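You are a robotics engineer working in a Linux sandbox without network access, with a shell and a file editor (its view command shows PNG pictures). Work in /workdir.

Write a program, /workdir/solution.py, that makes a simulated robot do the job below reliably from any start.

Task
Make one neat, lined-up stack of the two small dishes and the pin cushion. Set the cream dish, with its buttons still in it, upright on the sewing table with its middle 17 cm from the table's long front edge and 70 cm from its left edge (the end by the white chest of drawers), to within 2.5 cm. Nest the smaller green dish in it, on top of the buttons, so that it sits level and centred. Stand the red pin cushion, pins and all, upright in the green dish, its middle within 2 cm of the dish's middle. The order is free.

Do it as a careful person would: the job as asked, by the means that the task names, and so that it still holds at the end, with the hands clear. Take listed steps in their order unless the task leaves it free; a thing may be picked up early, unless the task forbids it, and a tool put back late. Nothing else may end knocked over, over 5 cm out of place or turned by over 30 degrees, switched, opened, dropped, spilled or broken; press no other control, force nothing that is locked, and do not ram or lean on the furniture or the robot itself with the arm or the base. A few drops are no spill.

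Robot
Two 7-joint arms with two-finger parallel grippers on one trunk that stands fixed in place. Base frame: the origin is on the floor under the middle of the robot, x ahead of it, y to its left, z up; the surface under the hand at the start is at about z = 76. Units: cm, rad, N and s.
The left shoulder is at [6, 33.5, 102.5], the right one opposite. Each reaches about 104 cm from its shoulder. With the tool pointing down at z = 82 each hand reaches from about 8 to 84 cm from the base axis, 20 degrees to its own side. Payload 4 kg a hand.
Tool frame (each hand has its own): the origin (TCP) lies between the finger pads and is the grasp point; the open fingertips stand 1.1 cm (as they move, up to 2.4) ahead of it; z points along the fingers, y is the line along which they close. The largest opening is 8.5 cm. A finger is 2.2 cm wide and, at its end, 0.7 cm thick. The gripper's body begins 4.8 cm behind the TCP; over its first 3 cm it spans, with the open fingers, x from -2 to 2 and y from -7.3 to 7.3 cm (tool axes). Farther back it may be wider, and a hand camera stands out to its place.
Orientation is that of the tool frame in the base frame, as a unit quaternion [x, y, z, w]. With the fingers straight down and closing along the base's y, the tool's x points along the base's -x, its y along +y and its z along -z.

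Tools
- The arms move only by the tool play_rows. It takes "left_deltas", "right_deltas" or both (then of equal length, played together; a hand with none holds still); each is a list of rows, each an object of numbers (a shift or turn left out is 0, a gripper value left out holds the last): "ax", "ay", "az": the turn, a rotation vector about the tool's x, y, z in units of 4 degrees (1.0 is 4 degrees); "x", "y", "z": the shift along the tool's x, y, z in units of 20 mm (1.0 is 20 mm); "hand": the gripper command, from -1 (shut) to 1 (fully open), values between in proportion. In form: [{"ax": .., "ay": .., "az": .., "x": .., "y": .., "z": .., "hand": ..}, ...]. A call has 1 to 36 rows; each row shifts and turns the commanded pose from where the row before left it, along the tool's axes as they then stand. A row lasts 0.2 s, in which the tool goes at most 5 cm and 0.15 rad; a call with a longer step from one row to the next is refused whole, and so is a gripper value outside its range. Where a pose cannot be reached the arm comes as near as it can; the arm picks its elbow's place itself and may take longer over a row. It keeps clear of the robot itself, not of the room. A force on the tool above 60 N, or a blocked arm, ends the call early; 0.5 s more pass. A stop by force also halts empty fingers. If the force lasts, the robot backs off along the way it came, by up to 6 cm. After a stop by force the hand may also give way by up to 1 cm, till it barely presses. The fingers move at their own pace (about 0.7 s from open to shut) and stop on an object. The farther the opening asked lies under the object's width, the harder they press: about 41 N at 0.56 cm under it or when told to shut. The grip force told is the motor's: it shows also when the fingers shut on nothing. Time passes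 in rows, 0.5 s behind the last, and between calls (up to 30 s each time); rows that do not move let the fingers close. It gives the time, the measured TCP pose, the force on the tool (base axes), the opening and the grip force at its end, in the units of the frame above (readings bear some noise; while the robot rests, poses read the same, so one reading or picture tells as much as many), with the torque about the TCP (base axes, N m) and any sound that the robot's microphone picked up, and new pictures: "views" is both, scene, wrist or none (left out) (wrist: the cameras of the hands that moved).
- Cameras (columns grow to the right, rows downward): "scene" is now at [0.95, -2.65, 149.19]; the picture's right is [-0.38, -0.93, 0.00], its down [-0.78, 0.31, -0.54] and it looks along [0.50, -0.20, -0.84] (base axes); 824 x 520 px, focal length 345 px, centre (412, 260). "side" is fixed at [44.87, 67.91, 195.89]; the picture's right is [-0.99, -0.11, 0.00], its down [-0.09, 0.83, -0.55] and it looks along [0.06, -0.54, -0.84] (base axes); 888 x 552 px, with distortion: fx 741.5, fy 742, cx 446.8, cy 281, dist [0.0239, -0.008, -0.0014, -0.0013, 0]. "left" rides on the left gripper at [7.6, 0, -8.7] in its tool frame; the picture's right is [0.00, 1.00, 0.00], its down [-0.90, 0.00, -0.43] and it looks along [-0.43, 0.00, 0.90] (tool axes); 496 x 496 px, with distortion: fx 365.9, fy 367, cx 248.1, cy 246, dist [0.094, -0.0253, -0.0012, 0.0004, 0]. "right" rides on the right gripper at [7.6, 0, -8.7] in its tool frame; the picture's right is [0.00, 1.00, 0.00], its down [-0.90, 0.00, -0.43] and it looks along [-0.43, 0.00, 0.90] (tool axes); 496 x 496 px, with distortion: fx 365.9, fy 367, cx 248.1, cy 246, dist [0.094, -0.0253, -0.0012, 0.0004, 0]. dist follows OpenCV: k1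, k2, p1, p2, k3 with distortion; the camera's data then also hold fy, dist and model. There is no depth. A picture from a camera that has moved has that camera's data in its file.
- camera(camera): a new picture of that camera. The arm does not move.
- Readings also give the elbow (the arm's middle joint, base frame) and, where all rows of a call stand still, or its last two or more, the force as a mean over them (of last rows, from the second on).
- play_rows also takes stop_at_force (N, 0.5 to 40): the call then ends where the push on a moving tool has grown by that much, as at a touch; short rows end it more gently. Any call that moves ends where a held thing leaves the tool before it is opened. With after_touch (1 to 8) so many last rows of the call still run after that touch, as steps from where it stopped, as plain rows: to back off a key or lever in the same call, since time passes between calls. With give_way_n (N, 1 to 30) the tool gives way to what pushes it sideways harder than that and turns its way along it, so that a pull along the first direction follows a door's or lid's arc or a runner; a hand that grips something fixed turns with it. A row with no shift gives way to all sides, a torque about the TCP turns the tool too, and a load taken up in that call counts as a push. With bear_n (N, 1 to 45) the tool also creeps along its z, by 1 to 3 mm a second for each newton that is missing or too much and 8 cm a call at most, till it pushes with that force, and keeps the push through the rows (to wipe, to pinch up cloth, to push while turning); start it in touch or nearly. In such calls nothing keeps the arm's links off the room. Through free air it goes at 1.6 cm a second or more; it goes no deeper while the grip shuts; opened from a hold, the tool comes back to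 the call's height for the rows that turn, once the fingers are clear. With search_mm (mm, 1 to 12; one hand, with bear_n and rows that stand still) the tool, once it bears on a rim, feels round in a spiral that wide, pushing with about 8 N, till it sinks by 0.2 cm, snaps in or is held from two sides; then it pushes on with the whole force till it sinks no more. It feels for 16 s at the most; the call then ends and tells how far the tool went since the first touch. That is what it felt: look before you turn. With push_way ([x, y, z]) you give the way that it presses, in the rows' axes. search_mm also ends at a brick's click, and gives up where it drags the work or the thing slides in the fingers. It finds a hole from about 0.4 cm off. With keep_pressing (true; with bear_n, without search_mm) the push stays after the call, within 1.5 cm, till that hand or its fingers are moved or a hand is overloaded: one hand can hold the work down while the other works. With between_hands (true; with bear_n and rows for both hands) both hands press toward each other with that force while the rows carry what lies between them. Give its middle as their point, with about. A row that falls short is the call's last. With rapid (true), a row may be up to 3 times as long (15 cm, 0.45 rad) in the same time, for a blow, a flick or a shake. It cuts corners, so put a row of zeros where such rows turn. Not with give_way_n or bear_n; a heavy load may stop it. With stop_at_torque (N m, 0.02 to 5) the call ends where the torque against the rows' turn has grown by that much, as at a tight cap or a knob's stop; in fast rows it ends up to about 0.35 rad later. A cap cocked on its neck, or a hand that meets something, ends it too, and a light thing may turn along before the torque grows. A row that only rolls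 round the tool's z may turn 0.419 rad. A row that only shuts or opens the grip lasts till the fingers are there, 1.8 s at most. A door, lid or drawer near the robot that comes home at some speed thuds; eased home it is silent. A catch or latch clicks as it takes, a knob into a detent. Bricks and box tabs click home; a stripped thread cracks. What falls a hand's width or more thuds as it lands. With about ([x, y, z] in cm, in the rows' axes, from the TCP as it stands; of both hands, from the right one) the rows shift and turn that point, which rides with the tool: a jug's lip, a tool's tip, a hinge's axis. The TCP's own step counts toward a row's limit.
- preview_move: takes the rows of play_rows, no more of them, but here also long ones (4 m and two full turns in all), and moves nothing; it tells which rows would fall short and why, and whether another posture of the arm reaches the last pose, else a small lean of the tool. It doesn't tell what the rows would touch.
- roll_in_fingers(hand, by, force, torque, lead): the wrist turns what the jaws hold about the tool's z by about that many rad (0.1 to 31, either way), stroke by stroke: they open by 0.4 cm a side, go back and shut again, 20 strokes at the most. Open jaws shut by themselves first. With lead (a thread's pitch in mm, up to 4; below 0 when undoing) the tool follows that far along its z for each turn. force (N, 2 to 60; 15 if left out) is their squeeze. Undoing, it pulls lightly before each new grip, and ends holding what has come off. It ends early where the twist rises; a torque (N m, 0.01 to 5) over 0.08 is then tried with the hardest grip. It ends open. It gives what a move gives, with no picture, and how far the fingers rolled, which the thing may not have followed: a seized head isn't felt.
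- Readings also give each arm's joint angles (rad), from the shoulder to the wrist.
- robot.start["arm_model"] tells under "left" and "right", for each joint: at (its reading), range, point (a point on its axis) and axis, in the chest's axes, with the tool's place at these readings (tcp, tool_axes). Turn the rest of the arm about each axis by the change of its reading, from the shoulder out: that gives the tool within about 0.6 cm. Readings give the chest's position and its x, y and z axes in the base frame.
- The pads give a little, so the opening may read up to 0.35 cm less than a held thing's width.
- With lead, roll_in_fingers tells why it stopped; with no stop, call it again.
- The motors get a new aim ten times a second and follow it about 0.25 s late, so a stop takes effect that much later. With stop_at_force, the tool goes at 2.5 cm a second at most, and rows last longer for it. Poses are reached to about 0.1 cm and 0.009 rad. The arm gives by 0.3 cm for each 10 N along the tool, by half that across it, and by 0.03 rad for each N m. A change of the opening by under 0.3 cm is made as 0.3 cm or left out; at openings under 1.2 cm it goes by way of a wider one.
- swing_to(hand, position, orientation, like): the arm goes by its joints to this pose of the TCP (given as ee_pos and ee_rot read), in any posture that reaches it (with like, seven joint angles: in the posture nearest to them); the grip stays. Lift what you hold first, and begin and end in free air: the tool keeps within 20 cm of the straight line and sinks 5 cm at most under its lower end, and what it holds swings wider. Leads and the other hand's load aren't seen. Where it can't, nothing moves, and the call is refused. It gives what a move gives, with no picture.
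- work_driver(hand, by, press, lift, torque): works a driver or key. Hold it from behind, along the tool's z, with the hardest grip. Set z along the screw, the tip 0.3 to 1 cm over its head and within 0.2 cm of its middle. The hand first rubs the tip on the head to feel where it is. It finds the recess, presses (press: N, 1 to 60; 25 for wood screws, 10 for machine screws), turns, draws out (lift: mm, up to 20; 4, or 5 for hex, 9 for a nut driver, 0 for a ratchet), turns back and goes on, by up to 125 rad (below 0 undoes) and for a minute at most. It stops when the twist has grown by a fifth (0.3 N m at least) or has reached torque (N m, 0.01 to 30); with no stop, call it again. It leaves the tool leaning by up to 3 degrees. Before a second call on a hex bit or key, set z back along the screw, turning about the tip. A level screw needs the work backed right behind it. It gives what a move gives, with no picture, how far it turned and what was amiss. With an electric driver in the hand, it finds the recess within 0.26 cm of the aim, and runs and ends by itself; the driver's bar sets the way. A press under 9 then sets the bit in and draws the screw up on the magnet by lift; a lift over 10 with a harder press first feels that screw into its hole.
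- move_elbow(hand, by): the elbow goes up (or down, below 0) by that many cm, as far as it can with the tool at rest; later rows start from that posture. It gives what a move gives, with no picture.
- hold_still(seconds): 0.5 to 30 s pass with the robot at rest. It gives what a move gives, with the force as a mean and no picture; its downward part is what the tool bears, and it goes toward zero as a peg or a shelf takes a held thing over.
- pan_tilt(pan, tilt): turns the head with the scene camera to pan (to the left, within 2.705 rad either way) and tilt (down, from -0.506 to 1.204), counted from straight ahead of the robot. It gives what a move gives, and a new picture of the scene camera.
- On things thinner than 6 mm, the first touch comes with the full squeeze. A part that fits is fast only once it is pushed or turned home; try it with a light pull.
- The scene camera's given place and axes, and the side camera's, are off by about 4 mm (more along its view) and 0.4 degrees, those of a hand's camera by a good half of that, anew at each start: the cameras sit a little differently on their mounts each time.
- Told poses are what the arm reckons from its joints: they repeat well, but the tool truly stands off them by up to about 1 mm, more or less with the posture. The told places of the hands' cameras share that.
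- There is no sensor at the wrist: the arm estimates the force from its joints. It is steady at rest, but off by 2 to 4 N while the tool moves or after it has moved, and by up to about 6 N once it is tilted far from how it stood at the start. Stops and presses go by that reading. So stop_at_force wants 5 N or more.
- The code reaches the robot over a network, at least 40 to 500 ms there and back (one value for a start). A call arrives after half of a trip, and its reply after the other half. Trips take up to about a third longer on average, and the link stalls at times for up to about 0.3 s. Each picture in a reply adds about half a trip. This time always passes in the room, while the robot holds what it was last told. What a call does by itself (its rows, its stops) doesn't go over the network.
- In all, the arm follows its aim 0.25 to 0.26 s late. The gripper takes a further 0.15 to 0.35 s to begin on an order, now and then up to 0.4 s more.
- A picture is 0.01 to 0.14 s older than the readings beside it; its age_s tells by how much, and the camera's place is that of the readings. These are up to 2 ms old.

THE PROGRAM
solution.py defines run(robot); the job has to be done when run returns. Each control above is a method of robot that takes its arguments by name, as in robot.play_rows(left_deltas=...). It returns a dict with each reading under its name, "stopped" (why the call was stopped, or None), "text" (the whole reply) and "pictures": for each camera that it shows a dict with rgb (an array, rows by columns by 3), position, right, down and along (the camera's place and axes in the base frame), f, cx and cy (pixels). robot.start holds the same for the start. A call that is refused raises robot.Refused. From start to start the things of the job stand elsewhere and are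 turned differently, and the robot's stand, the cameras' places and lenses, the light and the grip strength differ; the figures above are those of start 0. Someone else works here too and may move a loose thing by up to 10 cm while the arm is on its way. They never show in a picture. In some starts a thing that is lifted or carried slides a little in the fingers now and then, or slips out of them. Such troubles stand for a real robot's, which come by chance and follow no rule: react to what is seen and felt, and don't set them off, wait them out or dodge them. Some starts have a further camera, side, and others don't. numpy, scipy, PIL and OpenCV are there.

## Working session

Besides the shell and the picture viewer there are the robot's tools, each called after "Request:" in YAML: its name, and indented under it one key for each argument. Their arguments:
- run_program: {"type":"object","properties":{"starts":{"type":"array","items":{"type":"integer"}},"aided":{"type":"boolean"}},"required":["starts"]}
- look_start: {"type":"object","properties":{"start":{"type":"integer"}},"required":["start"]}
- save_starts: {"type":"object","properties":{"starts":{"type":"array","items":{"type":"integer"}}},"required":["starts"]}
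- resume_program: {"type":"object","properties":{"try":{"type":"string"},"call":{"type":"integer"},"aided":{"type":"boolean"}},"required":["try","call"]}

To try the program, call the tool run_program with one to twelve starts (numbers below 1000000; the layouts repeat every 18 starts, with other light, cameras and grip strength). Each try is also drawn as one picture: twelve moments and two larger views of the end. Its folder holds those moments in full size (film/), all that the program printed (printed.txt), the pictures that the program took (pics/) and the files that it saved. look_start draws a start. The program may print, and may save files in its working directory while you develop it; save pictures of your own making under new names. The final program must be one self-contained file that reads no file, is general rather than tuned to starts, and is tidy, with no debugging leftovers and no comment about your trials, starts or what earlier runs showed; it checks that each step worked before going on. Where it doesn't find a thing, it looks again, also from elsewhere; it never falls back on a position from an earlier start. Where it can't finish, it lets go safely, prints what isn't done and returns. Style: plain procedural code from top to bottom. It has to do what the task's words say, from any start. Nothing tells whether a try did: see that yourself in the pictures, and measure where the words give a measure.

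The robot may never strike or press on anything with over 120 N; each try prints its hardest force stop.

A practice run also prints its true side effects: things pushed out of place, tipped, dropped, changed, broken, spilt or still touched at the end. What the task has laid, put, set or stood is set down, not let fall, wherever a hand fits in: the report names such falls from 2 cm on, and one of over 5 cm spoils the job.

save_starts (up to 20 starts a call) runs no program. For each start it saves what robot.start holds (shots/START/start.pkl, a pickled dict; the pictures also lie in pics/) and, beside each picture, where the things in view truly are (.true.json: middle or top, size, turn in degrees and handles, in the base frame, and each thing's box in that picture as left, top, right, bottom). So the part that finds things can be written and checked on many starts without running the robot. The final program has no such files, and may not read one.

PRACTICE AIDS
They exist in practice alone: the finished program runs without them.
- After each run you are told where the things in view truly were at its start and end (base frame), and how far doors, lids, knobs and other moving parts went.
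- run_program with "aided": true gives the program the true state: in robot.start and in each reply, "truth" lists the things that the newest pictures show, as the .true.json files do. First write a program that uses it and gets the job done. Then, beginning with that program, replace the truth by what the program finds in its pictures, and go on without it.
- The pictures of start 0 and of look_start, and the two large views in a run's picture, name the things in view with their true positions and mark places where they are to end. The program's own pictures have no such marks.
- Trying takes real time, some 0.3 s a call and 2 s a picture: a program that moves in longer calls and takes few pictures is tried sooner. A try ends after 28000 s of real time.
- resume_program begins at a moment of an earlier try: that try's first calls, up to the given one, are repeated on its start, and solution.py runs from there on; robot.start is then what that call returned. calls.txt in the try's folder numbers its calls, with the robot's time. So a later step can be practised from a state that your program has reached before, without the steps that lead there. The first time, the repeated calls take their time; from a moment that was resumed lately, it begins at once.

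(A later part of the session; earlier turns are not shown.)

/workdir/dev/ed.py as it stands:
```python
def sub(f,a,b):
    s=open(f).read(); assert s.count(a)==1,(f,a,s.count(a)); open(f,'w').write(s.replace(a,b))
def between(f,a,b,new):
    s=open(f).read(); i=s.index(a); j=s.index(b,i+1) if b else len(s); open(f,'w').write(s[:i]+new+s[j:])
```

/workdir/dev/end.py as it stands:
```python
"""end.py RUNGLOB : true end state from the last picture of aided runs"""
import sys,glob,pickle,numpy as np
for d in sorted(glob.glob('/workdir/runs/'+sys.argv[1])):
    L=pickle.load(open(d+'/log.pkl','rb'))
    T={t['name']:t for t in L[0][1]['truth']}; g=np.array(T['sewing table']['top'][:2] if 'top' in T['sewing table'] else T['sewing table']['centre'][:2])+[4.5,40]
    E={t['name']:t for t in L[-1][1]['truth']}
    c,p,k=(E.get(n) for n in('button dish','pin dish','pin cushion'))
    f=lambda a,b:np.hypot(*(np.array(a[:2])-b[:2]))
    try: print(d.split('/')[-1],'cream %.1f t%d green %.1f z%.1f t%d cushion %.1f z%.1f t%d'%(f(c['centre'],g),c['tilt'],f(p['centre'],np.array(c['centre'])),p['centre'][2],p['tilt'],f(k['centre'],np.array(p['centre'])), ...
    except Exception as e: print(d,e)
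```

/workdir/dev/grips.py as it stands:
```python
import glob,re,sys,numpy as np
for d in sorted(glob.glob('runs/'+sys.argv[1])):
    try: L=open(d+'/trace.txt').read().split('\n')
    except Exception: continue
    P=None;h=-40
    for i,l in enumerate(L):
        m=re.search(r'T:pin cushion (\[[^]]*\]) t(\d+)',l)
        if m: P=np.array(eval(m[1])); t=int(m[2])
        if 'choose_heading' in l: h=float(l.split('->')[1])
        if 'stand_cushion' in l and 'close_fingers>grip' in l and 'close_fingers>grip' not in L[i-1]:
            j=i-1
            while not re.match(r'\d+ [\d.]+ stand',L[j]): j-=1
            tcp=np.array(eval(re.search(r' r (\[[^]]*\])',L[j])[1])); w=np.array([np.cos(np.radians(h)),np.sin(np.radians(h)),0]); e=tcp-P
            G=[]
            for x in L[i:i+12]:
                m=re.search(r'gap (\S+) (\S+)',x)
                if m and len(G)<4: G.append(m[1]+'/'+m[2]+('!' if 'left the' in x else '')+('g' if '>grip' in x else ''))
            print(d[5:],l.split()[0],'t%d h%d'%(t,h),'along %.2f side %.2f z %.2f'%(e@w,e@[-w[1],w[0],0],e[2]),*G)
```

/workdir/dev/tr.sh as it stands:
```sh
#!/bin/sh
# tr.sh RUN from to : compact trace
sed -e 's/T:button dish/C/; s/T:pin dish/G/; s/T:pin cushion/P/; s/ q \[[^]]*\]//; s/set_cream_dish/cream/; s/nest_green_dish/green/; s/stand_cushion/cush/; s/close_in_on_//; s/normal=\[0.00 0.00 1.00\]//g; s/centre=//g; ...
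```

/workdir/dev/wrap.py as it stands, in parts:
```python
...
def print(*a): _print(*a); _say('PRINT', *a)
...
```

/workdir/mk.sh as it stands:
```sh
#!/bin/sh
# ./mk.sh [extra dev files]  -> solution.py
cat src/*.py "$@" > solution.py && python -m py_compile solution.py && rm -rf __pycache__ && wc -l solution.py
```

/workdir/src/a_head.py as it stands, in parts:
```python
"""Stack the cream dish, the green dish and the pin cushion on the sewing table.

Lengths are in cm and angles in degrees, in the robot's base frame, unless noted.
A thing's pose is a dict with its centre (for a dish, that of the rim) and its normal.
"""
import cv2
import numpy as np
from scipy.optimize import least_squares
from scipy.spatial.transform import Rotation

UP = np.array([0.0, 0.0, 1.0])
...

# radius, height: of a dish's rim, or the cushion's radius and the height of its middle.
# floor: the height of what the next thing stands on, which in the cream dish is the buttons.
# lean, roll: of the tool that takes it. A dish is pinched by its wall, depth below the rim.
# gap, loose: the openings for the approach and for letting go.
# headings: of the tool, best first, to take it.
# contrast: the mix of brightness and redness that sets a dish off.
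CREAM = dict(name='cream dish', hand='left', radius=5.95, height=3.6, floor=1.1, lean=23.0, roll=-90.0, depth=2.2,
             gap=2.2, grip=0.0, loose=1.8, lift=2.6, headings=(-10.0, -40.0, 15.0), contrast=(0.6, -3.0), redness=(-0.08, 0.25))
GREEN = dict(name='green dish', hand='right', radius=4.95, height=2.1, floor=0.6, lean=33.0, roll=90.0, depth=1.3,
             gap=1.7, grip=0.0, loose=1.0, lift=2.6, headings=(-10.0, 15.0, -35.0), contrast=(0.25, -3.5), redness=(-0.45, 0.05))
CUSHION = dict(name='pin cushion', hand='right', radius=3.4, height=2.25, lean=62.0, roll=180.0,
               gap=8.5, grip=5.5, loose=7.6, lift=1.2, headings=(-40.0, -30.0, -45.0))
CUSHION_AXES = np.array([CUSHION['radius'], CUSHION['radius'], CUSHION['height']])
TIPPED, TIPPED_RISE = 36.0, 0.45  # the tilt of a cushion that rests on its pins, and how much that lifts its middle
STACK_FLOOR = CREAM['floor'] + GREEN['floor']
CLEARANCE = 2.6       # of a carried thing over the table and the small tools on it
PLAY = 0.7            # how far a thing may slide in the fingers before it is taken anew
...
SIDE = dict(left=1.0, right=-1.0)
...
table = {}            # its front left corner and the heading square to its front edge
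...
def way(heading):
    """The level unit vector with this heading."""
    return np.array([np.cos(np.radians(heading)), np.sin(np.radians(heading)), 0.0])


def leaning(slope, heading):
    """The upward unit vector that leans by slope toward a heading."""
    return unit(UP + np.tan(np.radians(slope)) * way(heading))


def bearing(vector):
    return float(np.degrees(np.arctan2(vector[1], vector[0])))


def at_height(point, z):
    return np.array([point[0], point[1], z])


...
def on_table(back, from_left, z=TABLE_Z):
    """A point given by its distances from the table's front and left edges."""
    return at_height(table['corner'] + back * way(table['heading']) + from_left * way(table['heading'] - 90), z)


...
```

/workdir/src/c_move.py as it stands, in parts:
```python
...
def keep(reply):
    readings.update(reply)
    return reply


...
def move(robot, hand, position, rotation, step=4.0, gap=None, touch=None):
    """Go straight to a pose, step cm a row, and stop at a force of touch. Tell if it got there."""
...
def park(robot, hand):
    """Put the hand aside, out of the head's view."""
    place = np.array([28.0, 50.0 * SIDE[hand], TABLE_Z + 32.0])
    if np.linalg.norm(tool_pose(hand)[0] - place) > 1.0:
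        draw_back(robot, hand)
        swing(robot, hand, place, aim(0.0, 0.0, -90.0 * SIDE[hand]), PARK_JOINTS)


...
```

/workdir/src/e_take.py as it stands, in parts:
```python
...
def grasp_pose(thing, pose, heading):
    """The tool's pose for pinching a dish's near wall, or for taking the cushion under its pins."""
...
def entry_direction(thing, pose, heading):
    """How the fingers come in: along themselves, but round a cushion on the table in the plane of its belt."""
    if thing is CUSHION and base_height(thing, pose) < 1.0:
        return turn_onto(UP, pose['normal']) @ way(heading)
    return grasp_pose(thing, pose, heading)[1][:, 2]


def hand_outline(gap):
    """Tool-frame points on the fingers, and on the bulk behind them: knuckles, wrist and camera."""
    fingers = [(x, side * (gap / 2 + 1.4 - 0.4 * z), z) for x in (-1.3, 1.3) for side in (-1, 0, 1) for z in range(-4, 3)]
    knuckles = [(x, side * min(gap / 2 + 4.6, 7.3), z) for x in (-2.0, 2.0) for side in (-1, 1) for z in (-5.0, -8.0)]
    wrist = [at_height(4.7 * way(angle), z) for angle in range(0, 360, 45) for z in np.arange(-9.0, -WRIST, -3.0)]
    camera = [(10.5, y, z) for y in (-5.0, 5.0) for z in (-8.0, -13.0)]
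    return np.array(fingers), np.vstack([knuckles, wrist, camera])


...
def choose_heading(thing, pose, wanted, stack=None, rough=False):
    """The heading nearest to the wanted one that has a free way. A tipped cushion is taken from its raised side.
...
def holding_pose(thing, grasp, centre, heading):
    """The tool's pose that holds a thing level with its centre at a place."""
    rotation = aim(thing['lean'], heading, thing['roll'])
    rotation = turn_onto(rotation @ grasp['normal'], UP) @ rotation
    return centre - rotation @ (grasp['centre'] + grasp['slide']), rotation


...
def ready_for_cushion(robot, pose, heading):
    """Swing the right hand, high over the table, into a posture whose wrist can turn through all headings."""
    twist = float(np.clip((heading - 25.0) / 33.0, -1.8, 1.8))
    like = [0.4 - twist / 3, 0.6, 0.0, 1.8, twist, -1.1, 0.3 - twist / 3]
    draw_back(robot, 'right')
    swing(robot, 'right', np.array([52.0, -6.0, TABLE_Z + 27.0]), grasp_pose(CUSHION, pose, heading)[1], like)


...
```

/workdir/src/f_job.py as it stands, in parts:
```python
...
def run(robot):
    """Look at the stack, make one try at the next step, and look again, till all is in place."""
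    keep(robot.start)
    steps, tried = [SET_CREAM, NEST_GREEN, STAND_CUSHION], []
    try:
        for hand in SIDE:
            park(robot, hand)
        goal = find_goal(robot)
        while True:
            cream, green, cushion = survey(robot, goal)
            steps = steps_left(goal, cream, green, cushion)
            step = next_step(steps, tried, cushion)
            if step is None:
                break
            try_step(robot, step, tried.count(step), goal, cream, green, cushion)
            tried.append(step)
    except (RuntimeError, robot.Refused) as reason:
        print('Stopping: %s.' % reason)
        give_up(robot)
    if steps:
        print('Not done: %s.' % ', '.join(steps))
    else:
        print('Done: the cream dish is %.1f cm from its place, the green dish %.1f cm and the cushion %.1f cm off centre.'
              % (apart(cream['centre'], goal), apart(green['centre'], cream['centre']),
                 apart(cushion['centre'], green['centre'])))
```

```bash
cd /workdir; python dev/dig.py '021_*'; python dev/end.py '021_*'; for d in runs/021_* runs/015_*; do echo -n "$(basename $d) "; grep measure_slide $d/trace.txt | python -c "
import sys,re,numpy as np
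v=[[float(x) for x in re.findall(r'-?\d+\.\d+',l)] for l in sys.stdin]
print('max slide %.2f min like %.2f'%(max(np.linalg.norm(a[:3]) for a in v),min(a[3] for a in v)))"; done; python dev/grips.py '021*'
```

```text
021_start22 e0.98 e1.00 goal [38.10 -0.56] 19>set the c 53>nest the  93>stand the 141>)
021_start23 e0.97 e1.00 goal [48.11 -0.30] 19>set the c 54>nest the  93>stand the 143>)
021_start24 e0.94 e1.00 goal [48.08 -4.84] 19>set the c 54>nest the  97>stand the 149>)
021_start25 e0.98 e1.00 goal [38.17 5.02] 19>set the c 52>nest the  91>stand the 141>)
021_start26 e0.58 e1.00 goal [37.85 5.21] 18>set the c 52>nest the  91>stand the 141>)
021_start27 e0.95 e1.00 goal [42.92 0.08] 19>set the c 46 STOP(C>put_down) 55>nest the  95>stand the 146>)
021_start28 e0.99 e1.00 goal [43.06 -5.12] 19>set the c 55>nest the  95>stand the 145>)
021_start29 e1.00 e1.00 goal [42.75 -0.35] 18>set the c 53>nest the  93>stand the 142>)
021_start22 cream 0.8 t0 green 0.3 z78.2 t0 cushion 0.4 z80.0 t0
021_start23 cream 0.3 t0 green 0.1 z78.2 t0 cushion 0.6 z80.0 t0
021_start24 cream 0.4 t0 green 0.2 z78.2 t0 cushion 0.4 z80.0 t0
021_start25 cream 0.6 t0 green 0.3 z78.2 t0 cushion 0.4 z80.0 t0
021_start26 cream 0.1 t0 green 0.2 z78.2 t0 cushion 0.3 z80.0 t0
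021_start27 cream 0.2 t0 green 0.3 z78.2 t0 cushion 0.1 z80.0 t0
021_start28 cream 0.2 t0 green 0.1 z78.2 t0 cushion 0.4 z80.0 t0
021_start29 cream 0.4 t0 green 0.1 z78.2 t0 cushion 0.5 z80.0 t0
021_start22 max slide 0.31 min like 0.52
021_start23 max slide 0.15 min like 0.63
021_start24 max slide 0.26 min like 0.56
021_start25 max slide 0.23 min like 0.71
021_start26 max slide 0.36 min like 0.64
021_start27 max slide 0.15 min like 0.71
021_start28 max slide 0.20 min like 0.68
021_start29 max slide 0.25 min like 0.57
015_start0 max slide 0.18 min like 0.66
015_start20 max slide 0.32 min like 0.66
015_start21 max slide 0.10 min like 0.62
015_start5 max slide 0.33 min like 0.65
021_start22 106 t0 h-40 along -0.44 side 0.05 z 0.40 6.12/16.7g 6.12/16.5 6.12/17.5 6.12/17.4
021_start23 106 t0 h-40 along -0.75 side -0.08 z 0.39 5.98/19.3g 5.98/18.5 5.98/19.4 5.98/19.0
021_start24 113 t0 h-40 along 0.09 side -0.05 z 0.57 6.16/14.4g 6.16/13.9 6.16/14.2 6.16/14.8
021_start25 104 t0 h-40 along -0.28 side -0.04 z 0.40 5.98/22.2g 5.98/23.0 5.98/23.2 5.98/23.7
021_start26 104 t0 h-40 along -0.20 side -0.15 z 0.48 6.24/14.2g 6.12/19.7 6.12/20.0 6.12/19.5
021_start27 108 t0 h-40 along -0.02 side -0.02 z 0.44 6.24/16.7g 6.16/18.9 6.16/18.8 6.16/18.6
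021_start28 108 t0 h-40 along -0.12 side 0.16 z 0.44 6.1/18.1g 6.07/20.9 6.07/20.6 6.07/21.1
021_start29 106 t0 h-40 along -0.52 side 0.01 z 0.49 6.12/17.1g 6.12/16.6 6.12/16.1 6.12/16.2
```

```bash
cd /workdir; python - <<'EOF'
import pickle, numpy as np, collections
from scipy.spatial.transform import Rotation as R
for run in ('021_start23','021_start27','017_start4'):
    L=pickle.load(open('runs/%s/log.pkl'%run,'rb'))
    def rel(r):
        T=r['truth']; c=[t for t in T if t['name']=='pin cushion'][0]
        out=[]
        for t in T:
            if 'pin' in t['name'] and t['name'] not in('pin cushion','pin dish') and 'centre' in t and np.linalg.norm(np.subtract(t['centre'],c['centre']))<9:
                out.append((t['name'],R.from_euler('z',-c['yaw'],degrees=True).apply(np.subtract(t['centre'],c['centre'])).round(1).tolist()))
        return sorted(out)
    pre=[r for tag,r in L if 'close_in_on_cushion' in tag][2]
    a,b=rel(pre),rel(L[-1][1])
    print(run,len(a),len(b),collections.Counter(n for n,_ in a))
    A=np.array([p for _,p in a]);B=np.array([p for _,p in b])
    if len(A) and len(B): print(np.sort([np.linalg.norm(A-q,axis=1).min().round(1) for q in B]))
EOF
```

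```text
021_start23 12 12 Counter({'button pin': 10, 'glass-head pin': 2})
[0.1 0.1 0.1 0.1 0.1 1.1 1.5 1.6 1.9 2.1 2.9 3.4]
021_start27 12 12 Counter({'button pin': 10, 'glass-head pin': 2})
[0.  0.  0.1 0.1 0.1 1.2 1.6 1.7 2.  2.3 2.9 3.5]
017_start4 12 12 Counter({'button pin': 10, 'glass-head pin': 2})
[0.1 0.2 0.3 0.3 1.2 1.6 1.7 1.7 2.1 2.3 3.1 3.6]
```

```bash
cd /workdir; cat > dev/e7.py <<'EOF'

def run(robot):
    keep(robot.start)
    for hand in SIDE: park(robot, hand)
    table.update(corner=np.array([21.0, 70.0, 76.0]), heading=0.0)
    goal = on_table(17, 70)
    cases = [(72, -16, None), (62, -15, None), (55, -14, None), (50, -14, None), (45, -12, None), (40, -12, None), (34, -11, None), (50, -3, None), (48, 6, None),
             (68, -14, -20), (62, -14, 0), (58, -13, 20), (55, -12, 40), (50, -11, 60), (46, -11, 85), (41, -11, 115), (73, -12, None), (81, -13, None)]
    for x, y, h in cases:
        pose = dict(centre=np.array([x, y, 78.25]), normal=UP if h is None else leaning(36, h))
        out = []
        try:
            heading = choose_heading(CUSHION, pose, -40.0, goal)
            out.append(heading)
            ready_for_cushion(robot, pose, heading)
            position, rotation = grasp_pose(CUSHION, pose, heading)
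            entry = entry_direction(CUSHION, pose, heading)
            for back, up in ((16, 14), (13, 7), (8, 4), (0, 4)):
                out.append(int(move(robot, 'right', position - back * entry + up * UP, rotation)))
            if h is not None:
                position, rotation = grasp_pose(CUSHION, dict(pose, normal=UP), heading)
                out.append('up%d' % move(robot, 'right', position + 4 * UP, rotation))
            else:
                grasp = dict(centre=np.array([-0.3, 0, 0.7]), normal=np.array([0.883, 0, -0.469]), slide=np.zeros(3))
                offset = at_height(pose['centre'] - goal, 0)
                side = goal + 14.35 * way(np.clip(-60.0, bearing(offset) - 35.0, bearing(offset) + 35.0))
                start, first = pose['centre'], heading
                for place in ([side] if np.linalg.norm(offset) > 14.35 else []) + [goal]:
                    ok = ''
                    for done in (0.2, 0.4, 0.6, 0.8, 1.0):
                        ok += str(int(move(robot, 'right', *holding_pose(CUSHION, grasp, at_height(start + done * (place - start), 83.0), first + done * (85 - first)))))
                    out.append(ok); start, first = place, 85.0
            park(robot, 'right')
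        except (RuntimeError, robot.Refused) as e:
            out.append(str(e)[:70])
        print(x, y, h, *out)
EOF
./mk.sh dev/e7.py
```

```text
1137 solution.py
```

Request:
run_program:
  starts: [0]
  aided: true

```text
start 0: the program ran to its end; ended at 575 s after 212 calls; force stops 0; side effects: none; picture: runs/022_start0/film.png
truly, at the start (base frame, cm): button dish middle [76.0, 19.0, 77.8], turned -90.0 degrees; sewing table top [33.5, -40.0, 76.0], turned -90.0 degrees; pin dish middle [67.9, -17.4, 77.1], turned 172.0 degrees; pin cushion middle [81.4, -23.5, 78.3], turned -90.0 degrees; jersey swatch middle [54.0, 14.4, 76.0], its own corners [[47.5, 18.5, 76.0], [47.9, 10.0, 76.0], [60.4, 10.3, 76.0], [60.0, 18.8, 76.0]], 100% lying open; fabric offcut middle [54.5, 22.2, 76.1], its own corners [[49.7, 23.2, 76.1], [50.1, 20.8, 76.1], [59.3, 21.3, 76.1], [58.8, 23.8, 76.1]], 100% lying open; fabric offcut middle [54.4, 26.1, 76.1], its own corners [[50.0, 28.3, 76.1], [49.8, 25.8, 76.1], [58.8, 24.0, 76.1], [59.0, 26.5, 76.1]], 100% lying open; tailors chalk middle [65.3, 13.5, 76.3], turned -90.0 degrees; tailors chalk middle [65.3, 19.6, 76.3], turned -60.0 degrees; woven swatch middle [54.5, 3.4, 76.1], its own corners [[48.6, 8.3, 76.1], [47.9, -0.1, 76.1], [60.3, -1.5, 76.1], [61.0, 6.9, 76.1]], 100% lying open; tweezers middle [63.8, -2.0, 76.4], turned -90.0 degrees; needle air button middle [69.6, -34.0, 98.3], slid to -0.0 (shut 0.0, open 0.3); tweezer leg middle [63.2, -1.2, 76.4], turned to -0.0 degrees (shut 0.0, open 5.0); lint brush middle [67.1, 1.8, 76.5], turned -85.0 degrees; button middle [73.8, 18.3, 76.9], turned 110.0 degrees; button middle [74.6, 20.9, 76.9], turned 60.0 degrees
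truly, at the end (base frame, cm): button dish middle [76.0, 19.0, 77.8], turned -90.0 degrees; sewing table top [33.5, -40.0, 76.0], turned -90.0 degrees; pin dish middle [67.9, -17.4, 77.1], turned 172.0 degrees; pin cushion middle [81.4, -23.5, 78.3], turned -90.0 degrees; green tension dial middle [69.0, -49.9, 102.6], turned to -0.0 degrees (shut -60.0, open 60.0); yellow tension dial middle [69.0, -52.5, 102.6], turned to -0.0 degrees (shut -60.0, open 60.0); red tension dial middle [69.0, -47.2, 102.6], turned to -0.0 degrees (shut -60.0, open 60.0); blue tension dial middle [69.0, -55.1, 102.6], turned to -0.0 degrees (shut -60.0, open 60.0); pedal middle [54.2, -70.0, 79.7], turned to -0.0 degrees (shut 0.0, open 12.0); front cover middle [61.7, -53.0, 78.6], turned to 90.0 degrees (shut 0.0, open 90.0)
truly, parts that move: needle air button slides from 0 (shut) to 3 (open) mm: -0 at the start, -0 to -0 on the way, -0 at the end; tweezer leg turns from 0 (shut) to 5 (open) degrees: -0 at the start, -0 to -0 on the way, -0 at the end; foot pressure dial turns from -60 (shut) to 60 (open) degrees: -0 at the start, -0 to -0 on the way, -0 at the end; red tension dial turns from -60 (shut) to 60 (open) degrees: -0 at the start, -0 to -0 on the way, -0 at the end; green tension dial turns from -60 (shut) to 60 (open) degrees: -0 at the start, -0 to -0 on the way, -0 at the end; feed dog slides from -3 (shut) to 3 (open) mm: 0 at the start, 0 to 0 on the way, 0 at the end; presser foot slides from -1 (shut) to 5 (open) mm: -0 at the start, -0 to -0 on the way, -0 at the end; yellow tension dial turns from -60 (shut) to 60 (open) degrees: -0 at the start, -0 to -0 on the way, -0 at the end
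72 -16 None -40.0 1 1 1 1 11111 11111
62 -15 None -40.0 1 1 1 1 11111 11111
55 -14 None 55.0 1 1 1 1 11111 11111
50 -14 None 60.0 1 1 1 1 11111 11111
45 -12 None 67.5 1 1 1 1 11111
40 -12 None 75.0 1 1 1 1 11111
34 -11 None 87.5 1 1 1 1 11111
50 -3 None 75.0 1 1 1 1 11111
48 6 None the pin cushion is out of reach
68 -14 -20 -20.0 1 1 1 1 up1
62 -14 0 0.0 1 1 1 1 up1
58 -13 20 20.0 1 1 1 1 up1
55 -12 40 40.0 1 1 1 1 up1
50 -11 60 60.0 1 1 1 1 up1
46 -11 85 85.0 1 1 1 1 up1
41 -11 115 115.0 1 1 1 1 up1
73 -12 None -40.0 1 1 1 1 11111 11111
81 -13 None -40.0 1 1 1 1 11111 11111
```

```bash
cd /workdir; ./mk.sh; awk 'length>120 {print FILENAME": "FNR": "length}' src/*.py; python - <<'EOF'
import ast,re,collections
src=open('/workdir/solution.py').read(); t=ast.parse(src)
names=collections.Counter(n.id for n in ast.walk(t) if isinstance(n,ast.Name) and isinstance(n.ctx,ast.Load))
for n in t.body:
    if isinstance(n,ast.FunctionDef):
        if names[n.name]==0: print('unused fn',n.name)
        loc={x.id for x in ast.walk(n) if isinstance(x,ast.Name) and isinstance(x.ctx,ast.Store)}|{a.arg for a in n.args.args}
        used={x.id for x in ast.walk(n) if isinstance(x,ast.Name) and isinstance(x.ctx,ast.Load)}
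        if loc-used-{'_'}: print(n.name,'unused',loc-used-{'_'})
        sh=loc&{m.name for m in t.body if isinstance(m,ast.FunctionDef)}
        if sh: print(n.name,'shadows',sh)
    elif isinstance(n,ast.Assign):
        for x in ast.walk(n.targets[0]):
            if isinstance(x,ast.Name) and names[x.id]==0: print('unused const',x.id)
EOF
```

```text
1101 solution.py
src/a_head.py: 24: 128
src/a_head.py: 26: 129
src/e_take.py: 27: 122
src/f_job.py: 191: 122
unused fn run
```

```bash
cd /workdir; cat > /tmp/e.py <<'EOF'
exec(open('dev/ed.py').read())
between('src/a_head.py', '"""Stack the cream', 'import cv2', '''"""Stack the cream dish, the green dish and the pin cushion on the sewing table.

The left hand sets the cream dish at the place measured from the table's edges. The right hand nests the
green dish in it and stands the cushion in that. A look from above after every try tells what is left to do.

Lengths are in cm and angles in degrees, in the robot's base frame, unless noted.
A thing's pose is a dict with its centre (for a dish, that of the rim) and its normal.
"""
''')
between('src/a_head.py', '# radius, height:', 'CUSHION_AXES', '''# radius, height: of a dish's rim, or the cushion's radius and the height of its middle.
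# floor: the height of what the next thing stands on, which in the cream dish is the buttons.
# contrast, redness: the mix of brightness and redness that sets a dish off, and the range of its redness.
# lean, roll, headings: of the tool that takes it, best heading first. A dish is pinched depth below its rim.
# gap, grip, loose: the openings asked for the approach, for holding and for letting go.
# lift: how far it is raised before the grip is checked.
CREAM = dict(name='cream dish', radius=5.95, height=3.6, floor=1.1, contrast=(0.6, -3.0), redness=(-0.08, 0.25),
             hand='left', lean=23.0, roll=-90.0, headings=(-10.0, -40.0, 15.0), depth=2.2,
             gap=2.2, grip=0.0, loose=1.8, lift=2.6)
GREEN = dict(name='green dish', radius=4.95, height=2.1, floor=0.6, contrast=(0.25, -3.5), redness=(-0.45, 0.05),
             hand='right', lean=33.0, roll=90.0, headings=(-10.0, 15.0, -35.0), depth=1.3,
             gap=1.7, grip=0.0, loose=1.0, lift=2.6)
CUSHION = dict(name='pin cushion', radius=3.4, height=2.25,
               hand='right', lean=62.0, roll=180.0, headings=(-40.0, -30.0, -45.0),
               gap=8.5, grip=5.5, loose=7.6, lift=1.2)
''')
sub('src/e_take.py', "    fingers = [(x, side * (gap / 2 + 1.4 - 0.4 * z), z) for x in (-1.3, 1.3) for side in (-1, 0, 1) for z in range(-4, 3)]",
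 "    fingers = [(x, side * (gap / 2 + 1.4 - 0.4 * z), z)\n               for x in (-1.3, 1.3) for side in (-1, 0, 1) for z in range(-4, 3)]")
sub('src/f_job.py', "'Done: the cream dish is %.1f cm from its place, the green dish %.1f cm and the cushion %.1f cm off centre.'",
 "'Done. Off their places: the cream dish %.1f cm, the green dish %.1f cm, the pin cushion %.1f cm.'")
EOF
python /tmp/e.py; python dev/mkfault.py "{0:[('off','green',[2.8,-4.8,0])], 13:[('off','green',[3.6,-6.2,0])], 5:[('off','green',[4.4,-7.6,0]),('off','cushion',[1.5,-2.6,0])], 6:[('off','cushion',[2.5,-4.3,0])], 4:[('off','cushion',[3.5,-6,0])]}" && ./mk.sh dev/wrap.py dev/fault.py
```

```text
1184 solution.py
```

Request:
run_program:
  starts: [0,13,5,6,4]
  aided: true

```text
start 0: the program ran to its end; ended at 245 s after 151 calls; force stops 0; side effects: none; picture: runs/023_start0/film.png
truly, at the start (base frame, cm): button dish middle [76.0, 19.0, 77.8], turned -90.0 degrees; sewing table top [33.5, -40.0, 76.0], turned -90.0 degrees; pin dish middle [67.9, -17.4, 77.1], turned 172.0 degrees; pin cushion middle [81.4, -23.5, 78.3], turned -90.0 degrees; jersey swatch middle [54.0, 14.4, 76.0], its own corners [[47.5, 18.5, 76.0], [47.9, 10.0, 76.0], [60.4, 10.3, 76.0], [60.0, 18.8, 76.0]], 100% lying open; fabric offcut middle [54.5, 22.2, 76.1], its own corners [[49.7, 23.2, 76.1], [50.1, 20.8, 76.1], [59.3, 21.3, 76.1], [58.8, 23.8, 76.1]], 100% lying open; fabric offcut middle [54.4, 26.1, 76.1], its own corners [[50.0, 28.3, 76.1], [49.8, 25.8, 76.1], [58.8, 24.0, 76.1], [59.0, 26.5, 76.1]], 100% lying open; tailors chalk middle [65.3, 13.5, 76.3], turned -90.0 degrees; tailors chalk middle [65.3, 19.6, 76.3], turned -60.0 degrees; woven swatch middle [54.5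, 3.4, 76.1], its own corners [[48.6, 8.3, 76.1], [47.9, -0.1, 76.1], [60.3, -1.5, 76.1], [61.0, 6.9, 76.1]], 100% lying open; tweezers middle [63.8, -2.0, 76.4], turned -90.0 degrees; needle air button middle [69.6, -34.0, 98.3], slid to -0.0 (shut 0.0, open 0.3); tweezer leg middle [63.2, -1.2, 76.4], turned to -0.0 degrees (shut 0.0, open 5.0); lint brush middle [67.1, 1.8, 76.5], turned -85.0 degrees; button middle [73.8, 18.3, 76.9], turned 110.0 degrees; button middle [74.6, 20.9, 76.9], turned 60.0 degrees
truly, at the end (base frame, cm): button dish middle [37.9, 0.9, 77.8], turned -166.0 degrees; sewing table top [33.5, -40.0, 76.0], turned -90.0 degrees; pin dish middle [37.7, 0.7, 78.2], turned -86.0 degrees; pin cushion middle [37.4, 1.2, 80.0], turned 41.0 degrees; green tension dial middle [69.0, -49.9, 102.6], turned to -0.0 degrees (shut -60.0, open 60.0); yellow tension dial middle [69.0, -52.5, 102.6], turned to -0.0 degrees (shut -60.0, open 60.0); red tension dial middle [69.0, -47.2, 102.6], turned to -0.0 degrees (shut -60.0, open 60.0); blue tension dial middle [69.0, -55.1, 102.6], turned to -0.0 degrees (shut -60.0, open 60.0); pedal middle [54.2, -70.0, 79.7], turned to -0.0 degrees (shut 0.0, open 12.0); front cover middle [61.7, -53.0, 78.6], turned to 90.0 degrees (shut 0.0, open 90.0)
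truly, parts that move: needle air button slides from 0 (shut) to 3 (open) mm: -0 at the start, -0 to -0 on the way, -0 at the end; tweezer leg turns from 0 (shut) to 5 (open) degrees: -0 at the start, -0 to -0 on the way, -0 at the end; foot pressure dial turns from -60 (shut) to 60 (open) degrees: -0 at the start, -0 to -0 on the way, -0 at the end; red tension dial turns from -60 (shut) to 60 (open) degrees: -0 at the start, -0 to -0 on the way, -0 at the end; green tension dial turns from -60 (shut) to 60 (open) degrees: -0 at the start, -0 to -0 on the way, -0 at the end; feed dog slides from -3 (shut) to 3 (open) mm: 0 at the start, 0 to 0 on the way, 0 at the end; presser foot slides from -1 (shut) to 5 (open) mm: -0 at the start, -0 to -0 on the way, -0 at the end; yellow tension dial turns from -60 (shut) to 60 (open) degrees: -0 at the start, -0 to -0 on the way, -0 at the end
FAULT ('off', 'green', [2.8, -4.8, 0])
Done. Off their places: the cream dish 1.0 cm, the green dish 0.2 cm, the pin cushion 0.5 cm.

start 13: the program ran to its end; ended at 570 s after 305 calls; force stops 0; side effects: pin dish tipped; picture: runs/023_start13/film.png
truly, at the start (base frame, cm): button dish middle [81.0, 24.0, 77.8], turned -90.0 degrees; sewing table top [38.5, -35.0, 76.0], turned -90.0 degrees; pin dish middle [72.6, -11.3, 77.1], turned 1.0 degrees; pin cushion middle [86.4, -18.5, 78.3], turned -90.0 degrees; needle air button middle [74.6, -29.0, 98.3], slid to -0.0 (shut 0.0, open 0.3); jersey swatch middle [59.0, 19.4, 76.0], its own corners [[52.5, 23.5, 76.0], [52.9, 15.0, 76.0], [65.4, 15.3, 76.0], [65.0, 23.8, 76.0]], 100% lying open; fabric offcut middle [59.5, 27.2, 76.1], its own corners [[54.7, 28.2, 76.1], [55.1, 25.8, 76.1], [64.3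, 26.3, 76.1], [63.8, 28.8, 76.1]], 100% lying open; fabric offcut middle [59.4, 31.1, 76.1], its own corners [[55.0, 33.3, 76.1], [54.8, 30.8, 76.1], [63.8, 29.0, 76.1], [64.0, 31.5, 76.1]], 100% lying open; red tension dial middle [74.0, -42.2, 102.6], turned to -0.0 degrees (shut -60.0, open 60.0); woven swatch middle [59.5, 8.4, 76.1], its own corners [[53.6, 13.3, 76.1], [52.9, 4.9, 76.1], [65.3, 3.5, 76.1], [66.0, 11.9, 76.1]], 100% lying open; foot pressure dial middle [80.8, -24.3, 101.8], turned to -0.0 degrees (shut -60.0, open 60.0); green tension dial middle [74.0, -44.9, 102.6], turned to -0.0 degrees (shut -60.0, open 60.0); tailors chalk middle [70.3, 24.6, 76.3], turned -60.0 degrees; tailors chalk middle [70.3, 18.5, 76.3], turned -90.0 degrees; feed dog middle [77.0, -33.5, 86.9], slid to 0.0 (shut -0.3, open 0.3); presser foot middle [78.8, -33.6, 88.7], slid to -0.0 (shut -0.1, open 0.5)
truly, at the end (base frame, cm): button dish middle [43.1, 5.2, 77.8], turned -169.0 degrees; sewing table top [38.5, -35.0, 76.0], turned -90.0 degrees; pin dish middle [47.2, -1.4, 79.2], turned 92.0 degrees; pin cushion middle [86.4, -18.5, 78.3], turned -90.0 degrees; pedal middle [59.2, -65.0, 79.7], turned to -0.0 degrees (shut 0.0, open 12.0)
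truly, parts that move: needle air button slides from 0 (shut) to 3 (open) mm: -0 at the start, -0 to -0 on the way, -0 at the end; red tension dial turns from -60 (shut) to 60 (open) degrees: -0 at the start, -0 to -0 on the way, -0 at the end; foot pressure dial turns from -60 (shut) to 60 (open) degrees: -0 at the start, -0 to -0 on the way, -0 at the end; green tension dial turns from -60 (shut) to 60 (open) degrees: -0 at the start, -0 to -0 on the way, -0 at the end; feed dog slides from -3 (shut) to 3 (open) mm: 0 at the start, 0 to 0 on the way, 0 at the end; presser foot slides from -1 (shut) to 5 (open) mm: -0 at the start, -0 to -0 on the way, -0 at the end; yellow tension dial turns from -60 (shut) to 60 (open) degrees: -0 at the start, -0 to -0 on the way, -0 at the end; blue tension dial turns from -60 (shut) to 60 (open) degrees: -0 at the start, -0 to -0 on the way, -0 at the end
FAULT ('off', 'green', [3.6, -6.2, 0])
The green dish is not where it was, or the way to it is not free.
The green dish is not where it was, or the way to it is not free.
The green dish is not where it was, or the way to it is not free.
The green dish is not where it was, or the way to it is not free.
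The green dish is not where it was, or the way to it is not free.
The green dish is not where it was, or the way to it is not free.
The green dish is not where it was, or the way to it is not free.
The green dish is not where it was, or the way to it is not free.
The green dish is not where it was, or the way to it is not free.
Stopping: 10 tries failed.
Not done: nest the green dish, stand the pin cushion.

start 5: the program ran to its end; ended at 439 s after 251 calls; force stops 0; side effects: none; picture: runs/023_start5/film.png
truly, at the start (base frame, cm): button dish middle [86.0, 19.0, 77.8], turned -90.0 degrees; sewing table top [43.5, -40.0, 76.0], turned -90.0 degrees; pin dish middle [77.6, -17.0, 77.1], turned 57.0 degrees; pin cushion middle [91.4, -23.5, 78.3], turned -90.0 degrees; woven swatch middle [64.0, -8.1, 76.1], its own corners [[57.4, -4.1, 76.1], [58.0, -12.6, 76.1], [70.5, -12.0, 76.1], [69.9, -3.6, 76.1]], 100% lying open; woven swatch middle [64.5, 3.4, 76.1], its own corners [[58.6, 8.3, 76.1], [57.9, -0.1, 76.1], [70.3, -1.5, 76.1], [71.0, 6.9, 76.1]], 100% lying open
truly, at the end (base frame, cm): button dish middle [50.0, -0.2, 77.8], turned -173.0 degrees; sewing table top [43.5, -40.0, 76.0], turned -90.0 degrees; pin dish middle [50.1, -0.5, 78.2], turned -99.0 degrees; pin cushion middle [50.5, -2.0, 80.2], turned 31.0 degrees
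truly, parts that move: tweezer leg turns from 0 (shut) to 5 (open) degrees: -0 at the start, -0 to -0 on the way, -0 at the end; needle air button slides from 0 (shut) to 3 (open) mm: -0 at the start, -0 to -0 on the way, -0 at the end; foot pressure dial turns from -60 (shut) to 60 (open) degrees: -0 at the start, -0 to -0 on the way, -0 at the end; feed dog slides from -3 (shut) to 3 (open) mm: 0 at the start, 0 to 0 on the way, 0 at the end; presser foot slides from -1 (shut) to 5 (open) mm: -0 at the start, -0 to -0 on the way, -0 at the end; needle bar slides from 0 (shut) to 25 (open) mm: 0 at the start, 0 to 0 on the way, 0 at the end
FAULT ('off', 'green', [4.4, -7.6, 0])
The green dish is not where it was, or the way to it is not free.
The green dish is not where it was, or the way to it is not free.
The green dish is not where it was, or the way to it is not free.
FAULT ('off', 'cushion', [1.5, -2.6, 0])
Not done: level the green dish.

start 6: the program ran to its end; ended at 718 s after 246 calls; force stops 0; side effects: pin cushion tipped; picture: runs/023_start6/film.png
truly, at the start (base frame, cm): button dish middle [85.7, 16.6, 77.8], turned -97.0 degrees; sewing table top [43.5, -45.0, 76.0], turned -90.0 degrees; pin dish middle [79.2, -23.7, 77.1], turned 79.0 degrees; pin cushion middle [91.4, -28.4, 78.3], turned -90.0 degrees; needle air button middle [79.6, -39.0, 98.3], slid to -0.0 (shut 0.0, open 0.3); needle bar middle [82.1, -43.8, 92.7], slid to 0.0 (shut 0.0, open 2.5); woven swatch middle [64.0, -13.1, 76.1], its own corners [[57.4, -9.1, 76.1], [58.0, -17.6, 76.1], [70.5, -17.0, 76.1], [69.9, -8.6, 76.1]], 100% lying open; red tension dial middle [79.1, -52.2, 102.6], turned to -0.0 degrees (shut -60.0, open 60.0); foot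 pressure dial middle [85.8, -34.3, 101.8], turned to -0.0 degrees (shut -60.0, open 60.0); feed dog middle [82.0, -43.5, 86.9], slid to 0.0 (shut -0.3, open 0.3); green tension dial middle [79.1, -54.8, 102.6], turned to -0.0 degrees (shut -60.0, open 60.0); presser foot middle [83.9, -43.6, 88.7], slid to -0.0 (shut -0.1, open 0.5); yellow tension dial middle [79.1, -57.5, 102.6], turned to -0.0 degrees (shut -60.0, open 60.0); pink thread middle [86.7, -44.5, 107.5]; blue tension dial middle [79.1, -60.1, 102.6], turned to -0.0 degrees (shut -60.0, open 60.0); front cover middle [71.7, -58.0, 78.6], turned to 90.0 degrees (shut 0.0, open 90.0)
truly, at the end (base frame, cm): button dish middle [48.1, -5.3, 77.8], turned -175.0 degrees; sewing table top [43.5, -45.0, 76.0], turned -90.0 degrees; pin dish middle [48.2, -5.5, 78.2], turned 168.0 degrees; pin cushion middle [50.2, -5.5, 80.8], turned 103.0 degrees
truly, parts that move: needle air button slides from 0 (shut) to 3 (open) mm: -0 at the start, -0 to -0 on the way, -0 at the end; needle bar slides from 0 (shut) to 25 (open) mm: 0 at the start, 0 to 0 on the way, 0 at the end; red tension dial turns from -60 (shut) to 60 (open) degrees: -0 at the start, -0 to -0 on the way, -0 at the end; foot pressure dial turns from -60 (shut) to 60 (open) degrees: -0 at the start, -0 to -0 on the way, -0 at the end; feed dog slides from -3 (shut) to 3 (open) mm: 0 at the start, 0 to 0 on the way, 0 at the end; green tension dial turns from -60 (shut) to 60 (open) degrees: -0 at the start, -0 to -0 on the way, -0 at the end; presser foot slides from -1 (shut) to 5 (open) mm: -0 at the start, -0 to -0 on the way, -0 at the end; yellow tension dial turns from -60 (shut) to 60 (open) degrees: -0 at the start, -0 to -0 on the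 way, -0 at the end
FAULT ('off', 'cushion', [2.5, -4.3, 0])
The pin cushion is not where it was, or the way to it is not free.
The pin cushion is not where it was, or the way to it is not free.
The pin cushion is not where it was, or the way to it is not free.
The pin cushion is not where it was, or the way to it is not free.
The pin cushion is not where it was, or the way to it is not free.
The pin cushion is not where it was, or the way to it is not free.
The pin cushion is not where it was, or the way to it is not free.
The pin cushion is not where it was, or the way to it is not free.
The pin cushion is not where it was, or the way to it is not free.
Stopping: 10 tries failed.
Not done: stand the pin cushion.

start 4: the program ran to its end; ended at 293 s after 174 calls; force stops 0; side effects: pin cushion tipped; picture: runs/023_start4/film.png
truly, at the start (base frame, cm): button dish middle [76.0, 19.0, 77.8], turned -90.0 degrees; sewing table top [33.5, -40.0, 76.0], turned -90.0 degrees; pin dish middle [67.5, -21.2, 77.1], turned -166.0 degrees; pin cushion middle [81.4, -23.5, 78.3], turned -90.0 degrees; needle air button middle [69.6, -34.0, 98.3], slid to -0.0 (shut 0.0, open 0.3); red tension dial middle [69.0, -47.2, 102.6], turned to -0.0 degrees (shut -60.0, open 60.0); needle bar middle [72.1, -38.8, 92.7], slid to 0.0 (shut 0.0, open 2.5); foot pressure dial middle [75.8, -29.3, 101.8], turned to -0.0 degrees (shut -60.0, open 60.0); green tension dial middle [69.0, -49.9, 102.6], turned to -0.0 degrees (shut -60.0, open 60.0); feed dog middle [72.0, -38.5, 86.9], slid to 0.0 (shut -0.3, open 0.3); presser foot middle [73.8, -38.6, 88.7], slid to -0.0 (shut -0.1, open 0.5); yellow tension dial middle [69.0, -52.5, 102.6], turned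 to -0.0 degrees (shut -60.0, open 60.0); pink thread middle [76.7, -39.5, 107.5]; woven swatch middle [54.0, -8.1, 76.1], its own corners [[47.4, -4.1, 76.1], [48.0, -12.6, 76.1], [60.5, -12.0, 76.1], [59.9, -3.6, 76.1]], 100% lying open; blue tension dial middle [69.0, -55.1, 102.6], turned to -0.0 degrees (shut -60.0, open 60.0); jersey swatch middle [54.0, 14.4, 76.0], its own corners [[47.5, 18.5, 76.0], [47.9, 10.0, 76.0], [60.4, 10.3, 76.0], [60.0, 18.8, 76.0]], 100% lying open
truly, at the end (base frame, cm): button dish middle [38.1, -0.1, 77.8], turned -163.0 degrees; sewing table top [33.5, -40.0, 76.0], turned -90.0 degrees; pin dish middle [37.9, -0.2, 78.2], turned -60.0 degrees; pin cushion middle [41.4, -8.4, 78.7], turned 90.0 degrees; green tension dial middle [69.0, -49.9, 102.6], turned to -0.0 degrees (shut -60.0, open 60.0); yellow tension dial middle [69.0, -52.5, 102.6], turned to -0.0 degrees (shut -60.0, open 60.0); red tension dial middle [69.0, -47.2, 102.6], turned to -0.0 degrees (shut -60.0, open 60.0); blue tension dial middle [69.0, -55.1, 102.6], turned to -0.0 degrees (shut -60.0, open 60.0); pedal middle [54.2, -70.0, 79.7], turned to -0.0 degrees (shut 0.0, open 12.0); front cover middle [61.7, -53.0, 78.6], turned to 90.0 degrees (shut 0.0, open 90.0)
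truly, parts that move: needle air button slides from 0 (shut) to 3 (open) mm: -0 at the start, -0 to -0 on the way, -0 at the end; red tension dial turns from -60 (shut) to 60 (open) degrees: -0 at the start, -0 to -0 on the way, -0 at the end; needle bar slides from 0 (shut) to 25 (open) mm: 0 at the start, 0 to 0 on the way, 0 at the end; foot pressure dial turns from -60 (shut) to 60 (open) degrees: -0 at the start, -0 to -0 on the way, -0 at the end; green tension dial turns from -60 (shut) to 60 (open) degrees: -0 at the start, -0 to -0 on the way, -0 at the end; feed dog slides from -3 (shut) to 3 (open) mm: 0 at the start, 0 to 0 on the way, 0 at the end; presser foot slides from -1 (shut) to 5 (open) mm: -0 at the start, -0 to -0 on the way, -0 at the end; yellow tension dial turns from -60 (shut) to 60 (open) degrees: -0 at the start, -0 to -0 on the way, -0 at the end
The green dish has slipped out of the fingers.
FAULT ('off', 'cushion', [3.5, -6, 0])
Stopping: the pin cushion is out of reach.
Not done: stand the pin cushion.
```

```bash
cd /workdir; python dev/dig.py '023_*' | cut -c1-520; python dev/end.py '023_*'; dev/tr.sh 023_start13 82 112 | cut -c1-175
```

```text
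023_start0 e0.92 e1.00 goal [37.92 0.00] 18>set the c 54>nest the  68"T ('off', 'green', [2.8, -4.8, 0])" 85 STOP(G) 93>level the 95 STOP(level_green_dish) 103>stand the 151>)
023_start13 e0.99 e1.00 goal [43.18 4.92] 18>set the c 53>nest the  67"T ('off', 'green', [3.6, -6.2, 0])" 84 STOP(G) 92>nest the  100 none 102 none 108 none 108"green dish is not where it was, or the w" 115>nest the  124 none 126 none 132 none 132"green dish is not where it was, or the w" 138>nest the  147 none 149 none 155 none 155"green dish is not where it was, or the w" 162>nest the  171 none 173 none 179 none 179"green dish is not where it was, or the w" 186>nest the  195 none 197 none 203 none 203"green dish
023_start4 e0.96 e1.00 goal [38.17 -0.20] 18>set the c 53>nest the  68 STOP(G>bos>bos>carry slip) 68"green dish has slipped out of the finger" 77>nest the  116>stand the 136"T ('off', 'cushion', [3.5, -6, 0])" 158 STOP(P>put_down) 160 STOP(P>put_down) 167>stand the 172"ping: the pin cushion is out of reach." 174"done: stand the pin cushion."
023_start5 e0.97 e1.00 goal [48.46 -0.06] 18>set the c 54>nest the  68"T ('off', 'green', [4.4, -7.6, 0])" 85 STOP(G) 94>nest the  109 none 109"green dish is not where it was, or the w" 117>nest the  133 none 133"green dish is not where it was, or the w" 141>nest the  157 none 157"green dish is not where it was, or the w" 164>nest the  199>stand the 220"T ('off', 'cushion', [1.5, -2.6, 0])" 242 STOP(P>put_down) 251>level the 251"done: level the green dish."
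023_start6 e0.97 e1.00 goal [48.01 -5.14] 19>set the c 55>nest the  95>stand the 115"T ('off', 'cushion', [2.5, -4.3, 0])" 135 STOP(P>put_down) 144>stand the 148"pin cushion is not where it was, or the " 156>stand the 160"pin cushion is not where it was, or the " 167>stand the 171"pin cushion is not where it was, or the " 178>stand the 182"pin cushion is not where it was, or the " 189>stand the 193"pin cushion is not where it was, or the " 200>stand the 204"pin cushion is not where it was, or the " 211>stand the 21
023_start0 cream 0.9 t0 green 0.3 z78.2 t0 cushion 0.6 z80.0 t0
023_start13 cream 0.2 t0 green 7.8 z79.2 t44 cushion 42.8 z78.3 t0
023_start4 cream 0.1 t0 green 0.2 z78.2 t0 cushion 8.9 z78.7 t37
023_start5 cream 2.0 t0 green 0.3 z78.2 t0 cushion 1.6 z80.2 t7
023_start6 cream 0.3 t0 green 0.2 z78.2 t0 cushion 2.0 z80.8 t72
82 124.4 green>bring_over_stack>bring_over_stack>carry r [46.02, -6.51, 83.81] F [-3.3, 0.9, -0.5] gap 0.51 22.9 
83 pic#36 right C [43.1, 5.1, 77.8] t0 G [46.6, -1.2, 81.9] t2 P [86.4, -18.5, 78.3] t0
 measure_slide -> ([0.05 0.00 -0.15], 0.65)
84 127.3 green r [46.1, -6.28, 82.43] F [-2.3, -0.3, 1.1] gap 0.51 23.0 stopped in row 7 (right hand): the force on the tool changed by as much as was asked; the 
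85 128.8 green>loosen>grip r [45.99, -6.26, 82.36] F [-2.0, 0.3, 0.2] gap 1.01 0.2 
86 131.1 green>back_off r [45.99, -7.91, 84.84] F [-2.4, 0.8, 0.5] gap 1.01 0.0 
87 132.4 green>back_off r [45.66, -10.61, 89.03] F [-1.0, 0.8, -0.8] gap 1.01 0.1 
88 134.3 green>park>draw_back r [45.69, -10.65, 99.98] F [0.1, 0.9, -0.7] gap 8.47 0.0 
89 142.4 green>park>swing r [27.99, -50.02, 107.99] F [-0.7, -0.1, -1.7] gap 8.47 0.0 
90 146.9 survey>look_down_at r [38.05, 5.32, 98.06] F [0.5, -0.1, -2.1] gap 8.47 0.0 
91 pic#37 right C [43.1, 5.2, 77.8] t0 G [47.2, -1.4, 79.2] t44 P [86.4, -18.5, 78.3] t0
 locate_dish -> {[42.81 5.12 80.17] n[0.00 -0.01 1.00] share=0.86}
 locate_cushion -> None
 locate_dish -> None
 see_stack -> ({[42.81 5.12 80.17] n[0.00 -0.01 1.00] share=0.86}, None, None)
92 152.3 survey>park>swing r [28.0, -50.03, 107.97] F [1.4, -1.1, -0.7] gap 8.47 0.0 
 steps_left -> (nest the green dish, stand the pin cushion)
93 pic#38 scene C [43.1, 5.2, 77.8] t0 G [47.2, -1.4, 79.2] t44 P [86.4, -18.5, 78.3] t0
94 pic#39 scene C [43.1, 5.2, 77.8] t0 G [47.2, -1.4, 79.2] t44 P [86.4, -18.5, 78.3] t0
96 pic#40 scene C [43.1, 5.2, 77.8] t0 G [47.2, -1.4, 79.2] t44 P [86.4, -18.5, 78.3] t0
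98 pic#41 scene C [43.1, 5.2, 77.8] t0 G [47.2, -1.4, 79.2] t44 P [86.4, -18.5, 78.3] t0
99 161.7 green>seek>look_down_at r [35.8, 5.84, 107.37] F [0.9, -0.7, 0.8] gap 8.47 0.2 
100 pic#42 right C [43.1, 5.2, 77.8] t0 G [47.2, -1.4, 79.2] t44 P [86.4, -18.5, 78.3] t0
 locate_dish -> None
101 164.8 green>seek>look_down_at r [55.75, 6.06, 107.31] F [0.4, 0.3, 0.1] gap 8.47 0.1 
102 pic#43 right C [43.1, 5.2, 77.8] t0 G [47.2, -1.4, 79.2] t44 P [86.4, -18.5, 78.3] t0
 locate_dish -> None
103 167.6 green>seek>look_down_at r [55.94, -6.06, 107.41] F [1.1, -1.2, 0.1] gap 8.47 0.1 
104 pic#44 right C [43.1, 5.2, 77.8] t0 G [47.2, -1.4, 79.2] t44 P [86.4, -18.5, 78.3] t0
 locate_dish -> {[46.97 -1.50 80.46] n[-0.36 0.39 0.85] share=0.69}
105 169.9 green>seek>park>draw_back r [47.99, -6.08, 107.35] F [-0.1, -0.2, 0.0] gap 8.47 0.1 
106 172.8 green>seek>park>swing r [27.95, -49.99, 108.04] F [1.2, -1.9, -0.4] gap 8.47 0.1 
 seek -> {[46.97 -1.50 80.46] n[-0.36 0.39 0.85] share=0.69}
 choose_heading -> 87.50
107 176.9 green>take>dish r [38.88, -9.59, 101.54] F [-0.8, 0.6, -2.1] gap 8.47 0.0 
108 pic#45 right C [43.1, 5.2, 77.8] t0 G [47.2, -1.4, 79.2] t44 P [86.4, -18.5, 78.3] t0
 locate_dish -> None
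PRINT The green dish is not where it was, or the way to it is not free.
109 180.9 green>take>back_off r [37.77, -10.15, 104.33] F [-1.9, -0.1, -1.3] gap 8.47 0.0 
110 182.2 green>take>back_off r [35.93, -11.0, 108.91] F [-0.7, 2.4, -1.5] gap 8.47 0.1 
111 185.2 green>park>swing r [28.02, -50.02, 107.98] F [-0.1, 0.6, -0.1] gap 8.47 0.1 
112 188.9 survey>look_down_at r [37.71, 5.56, 97.91] F [-1.1, -0.2, 0.3] gap 8.47 0.1 
```

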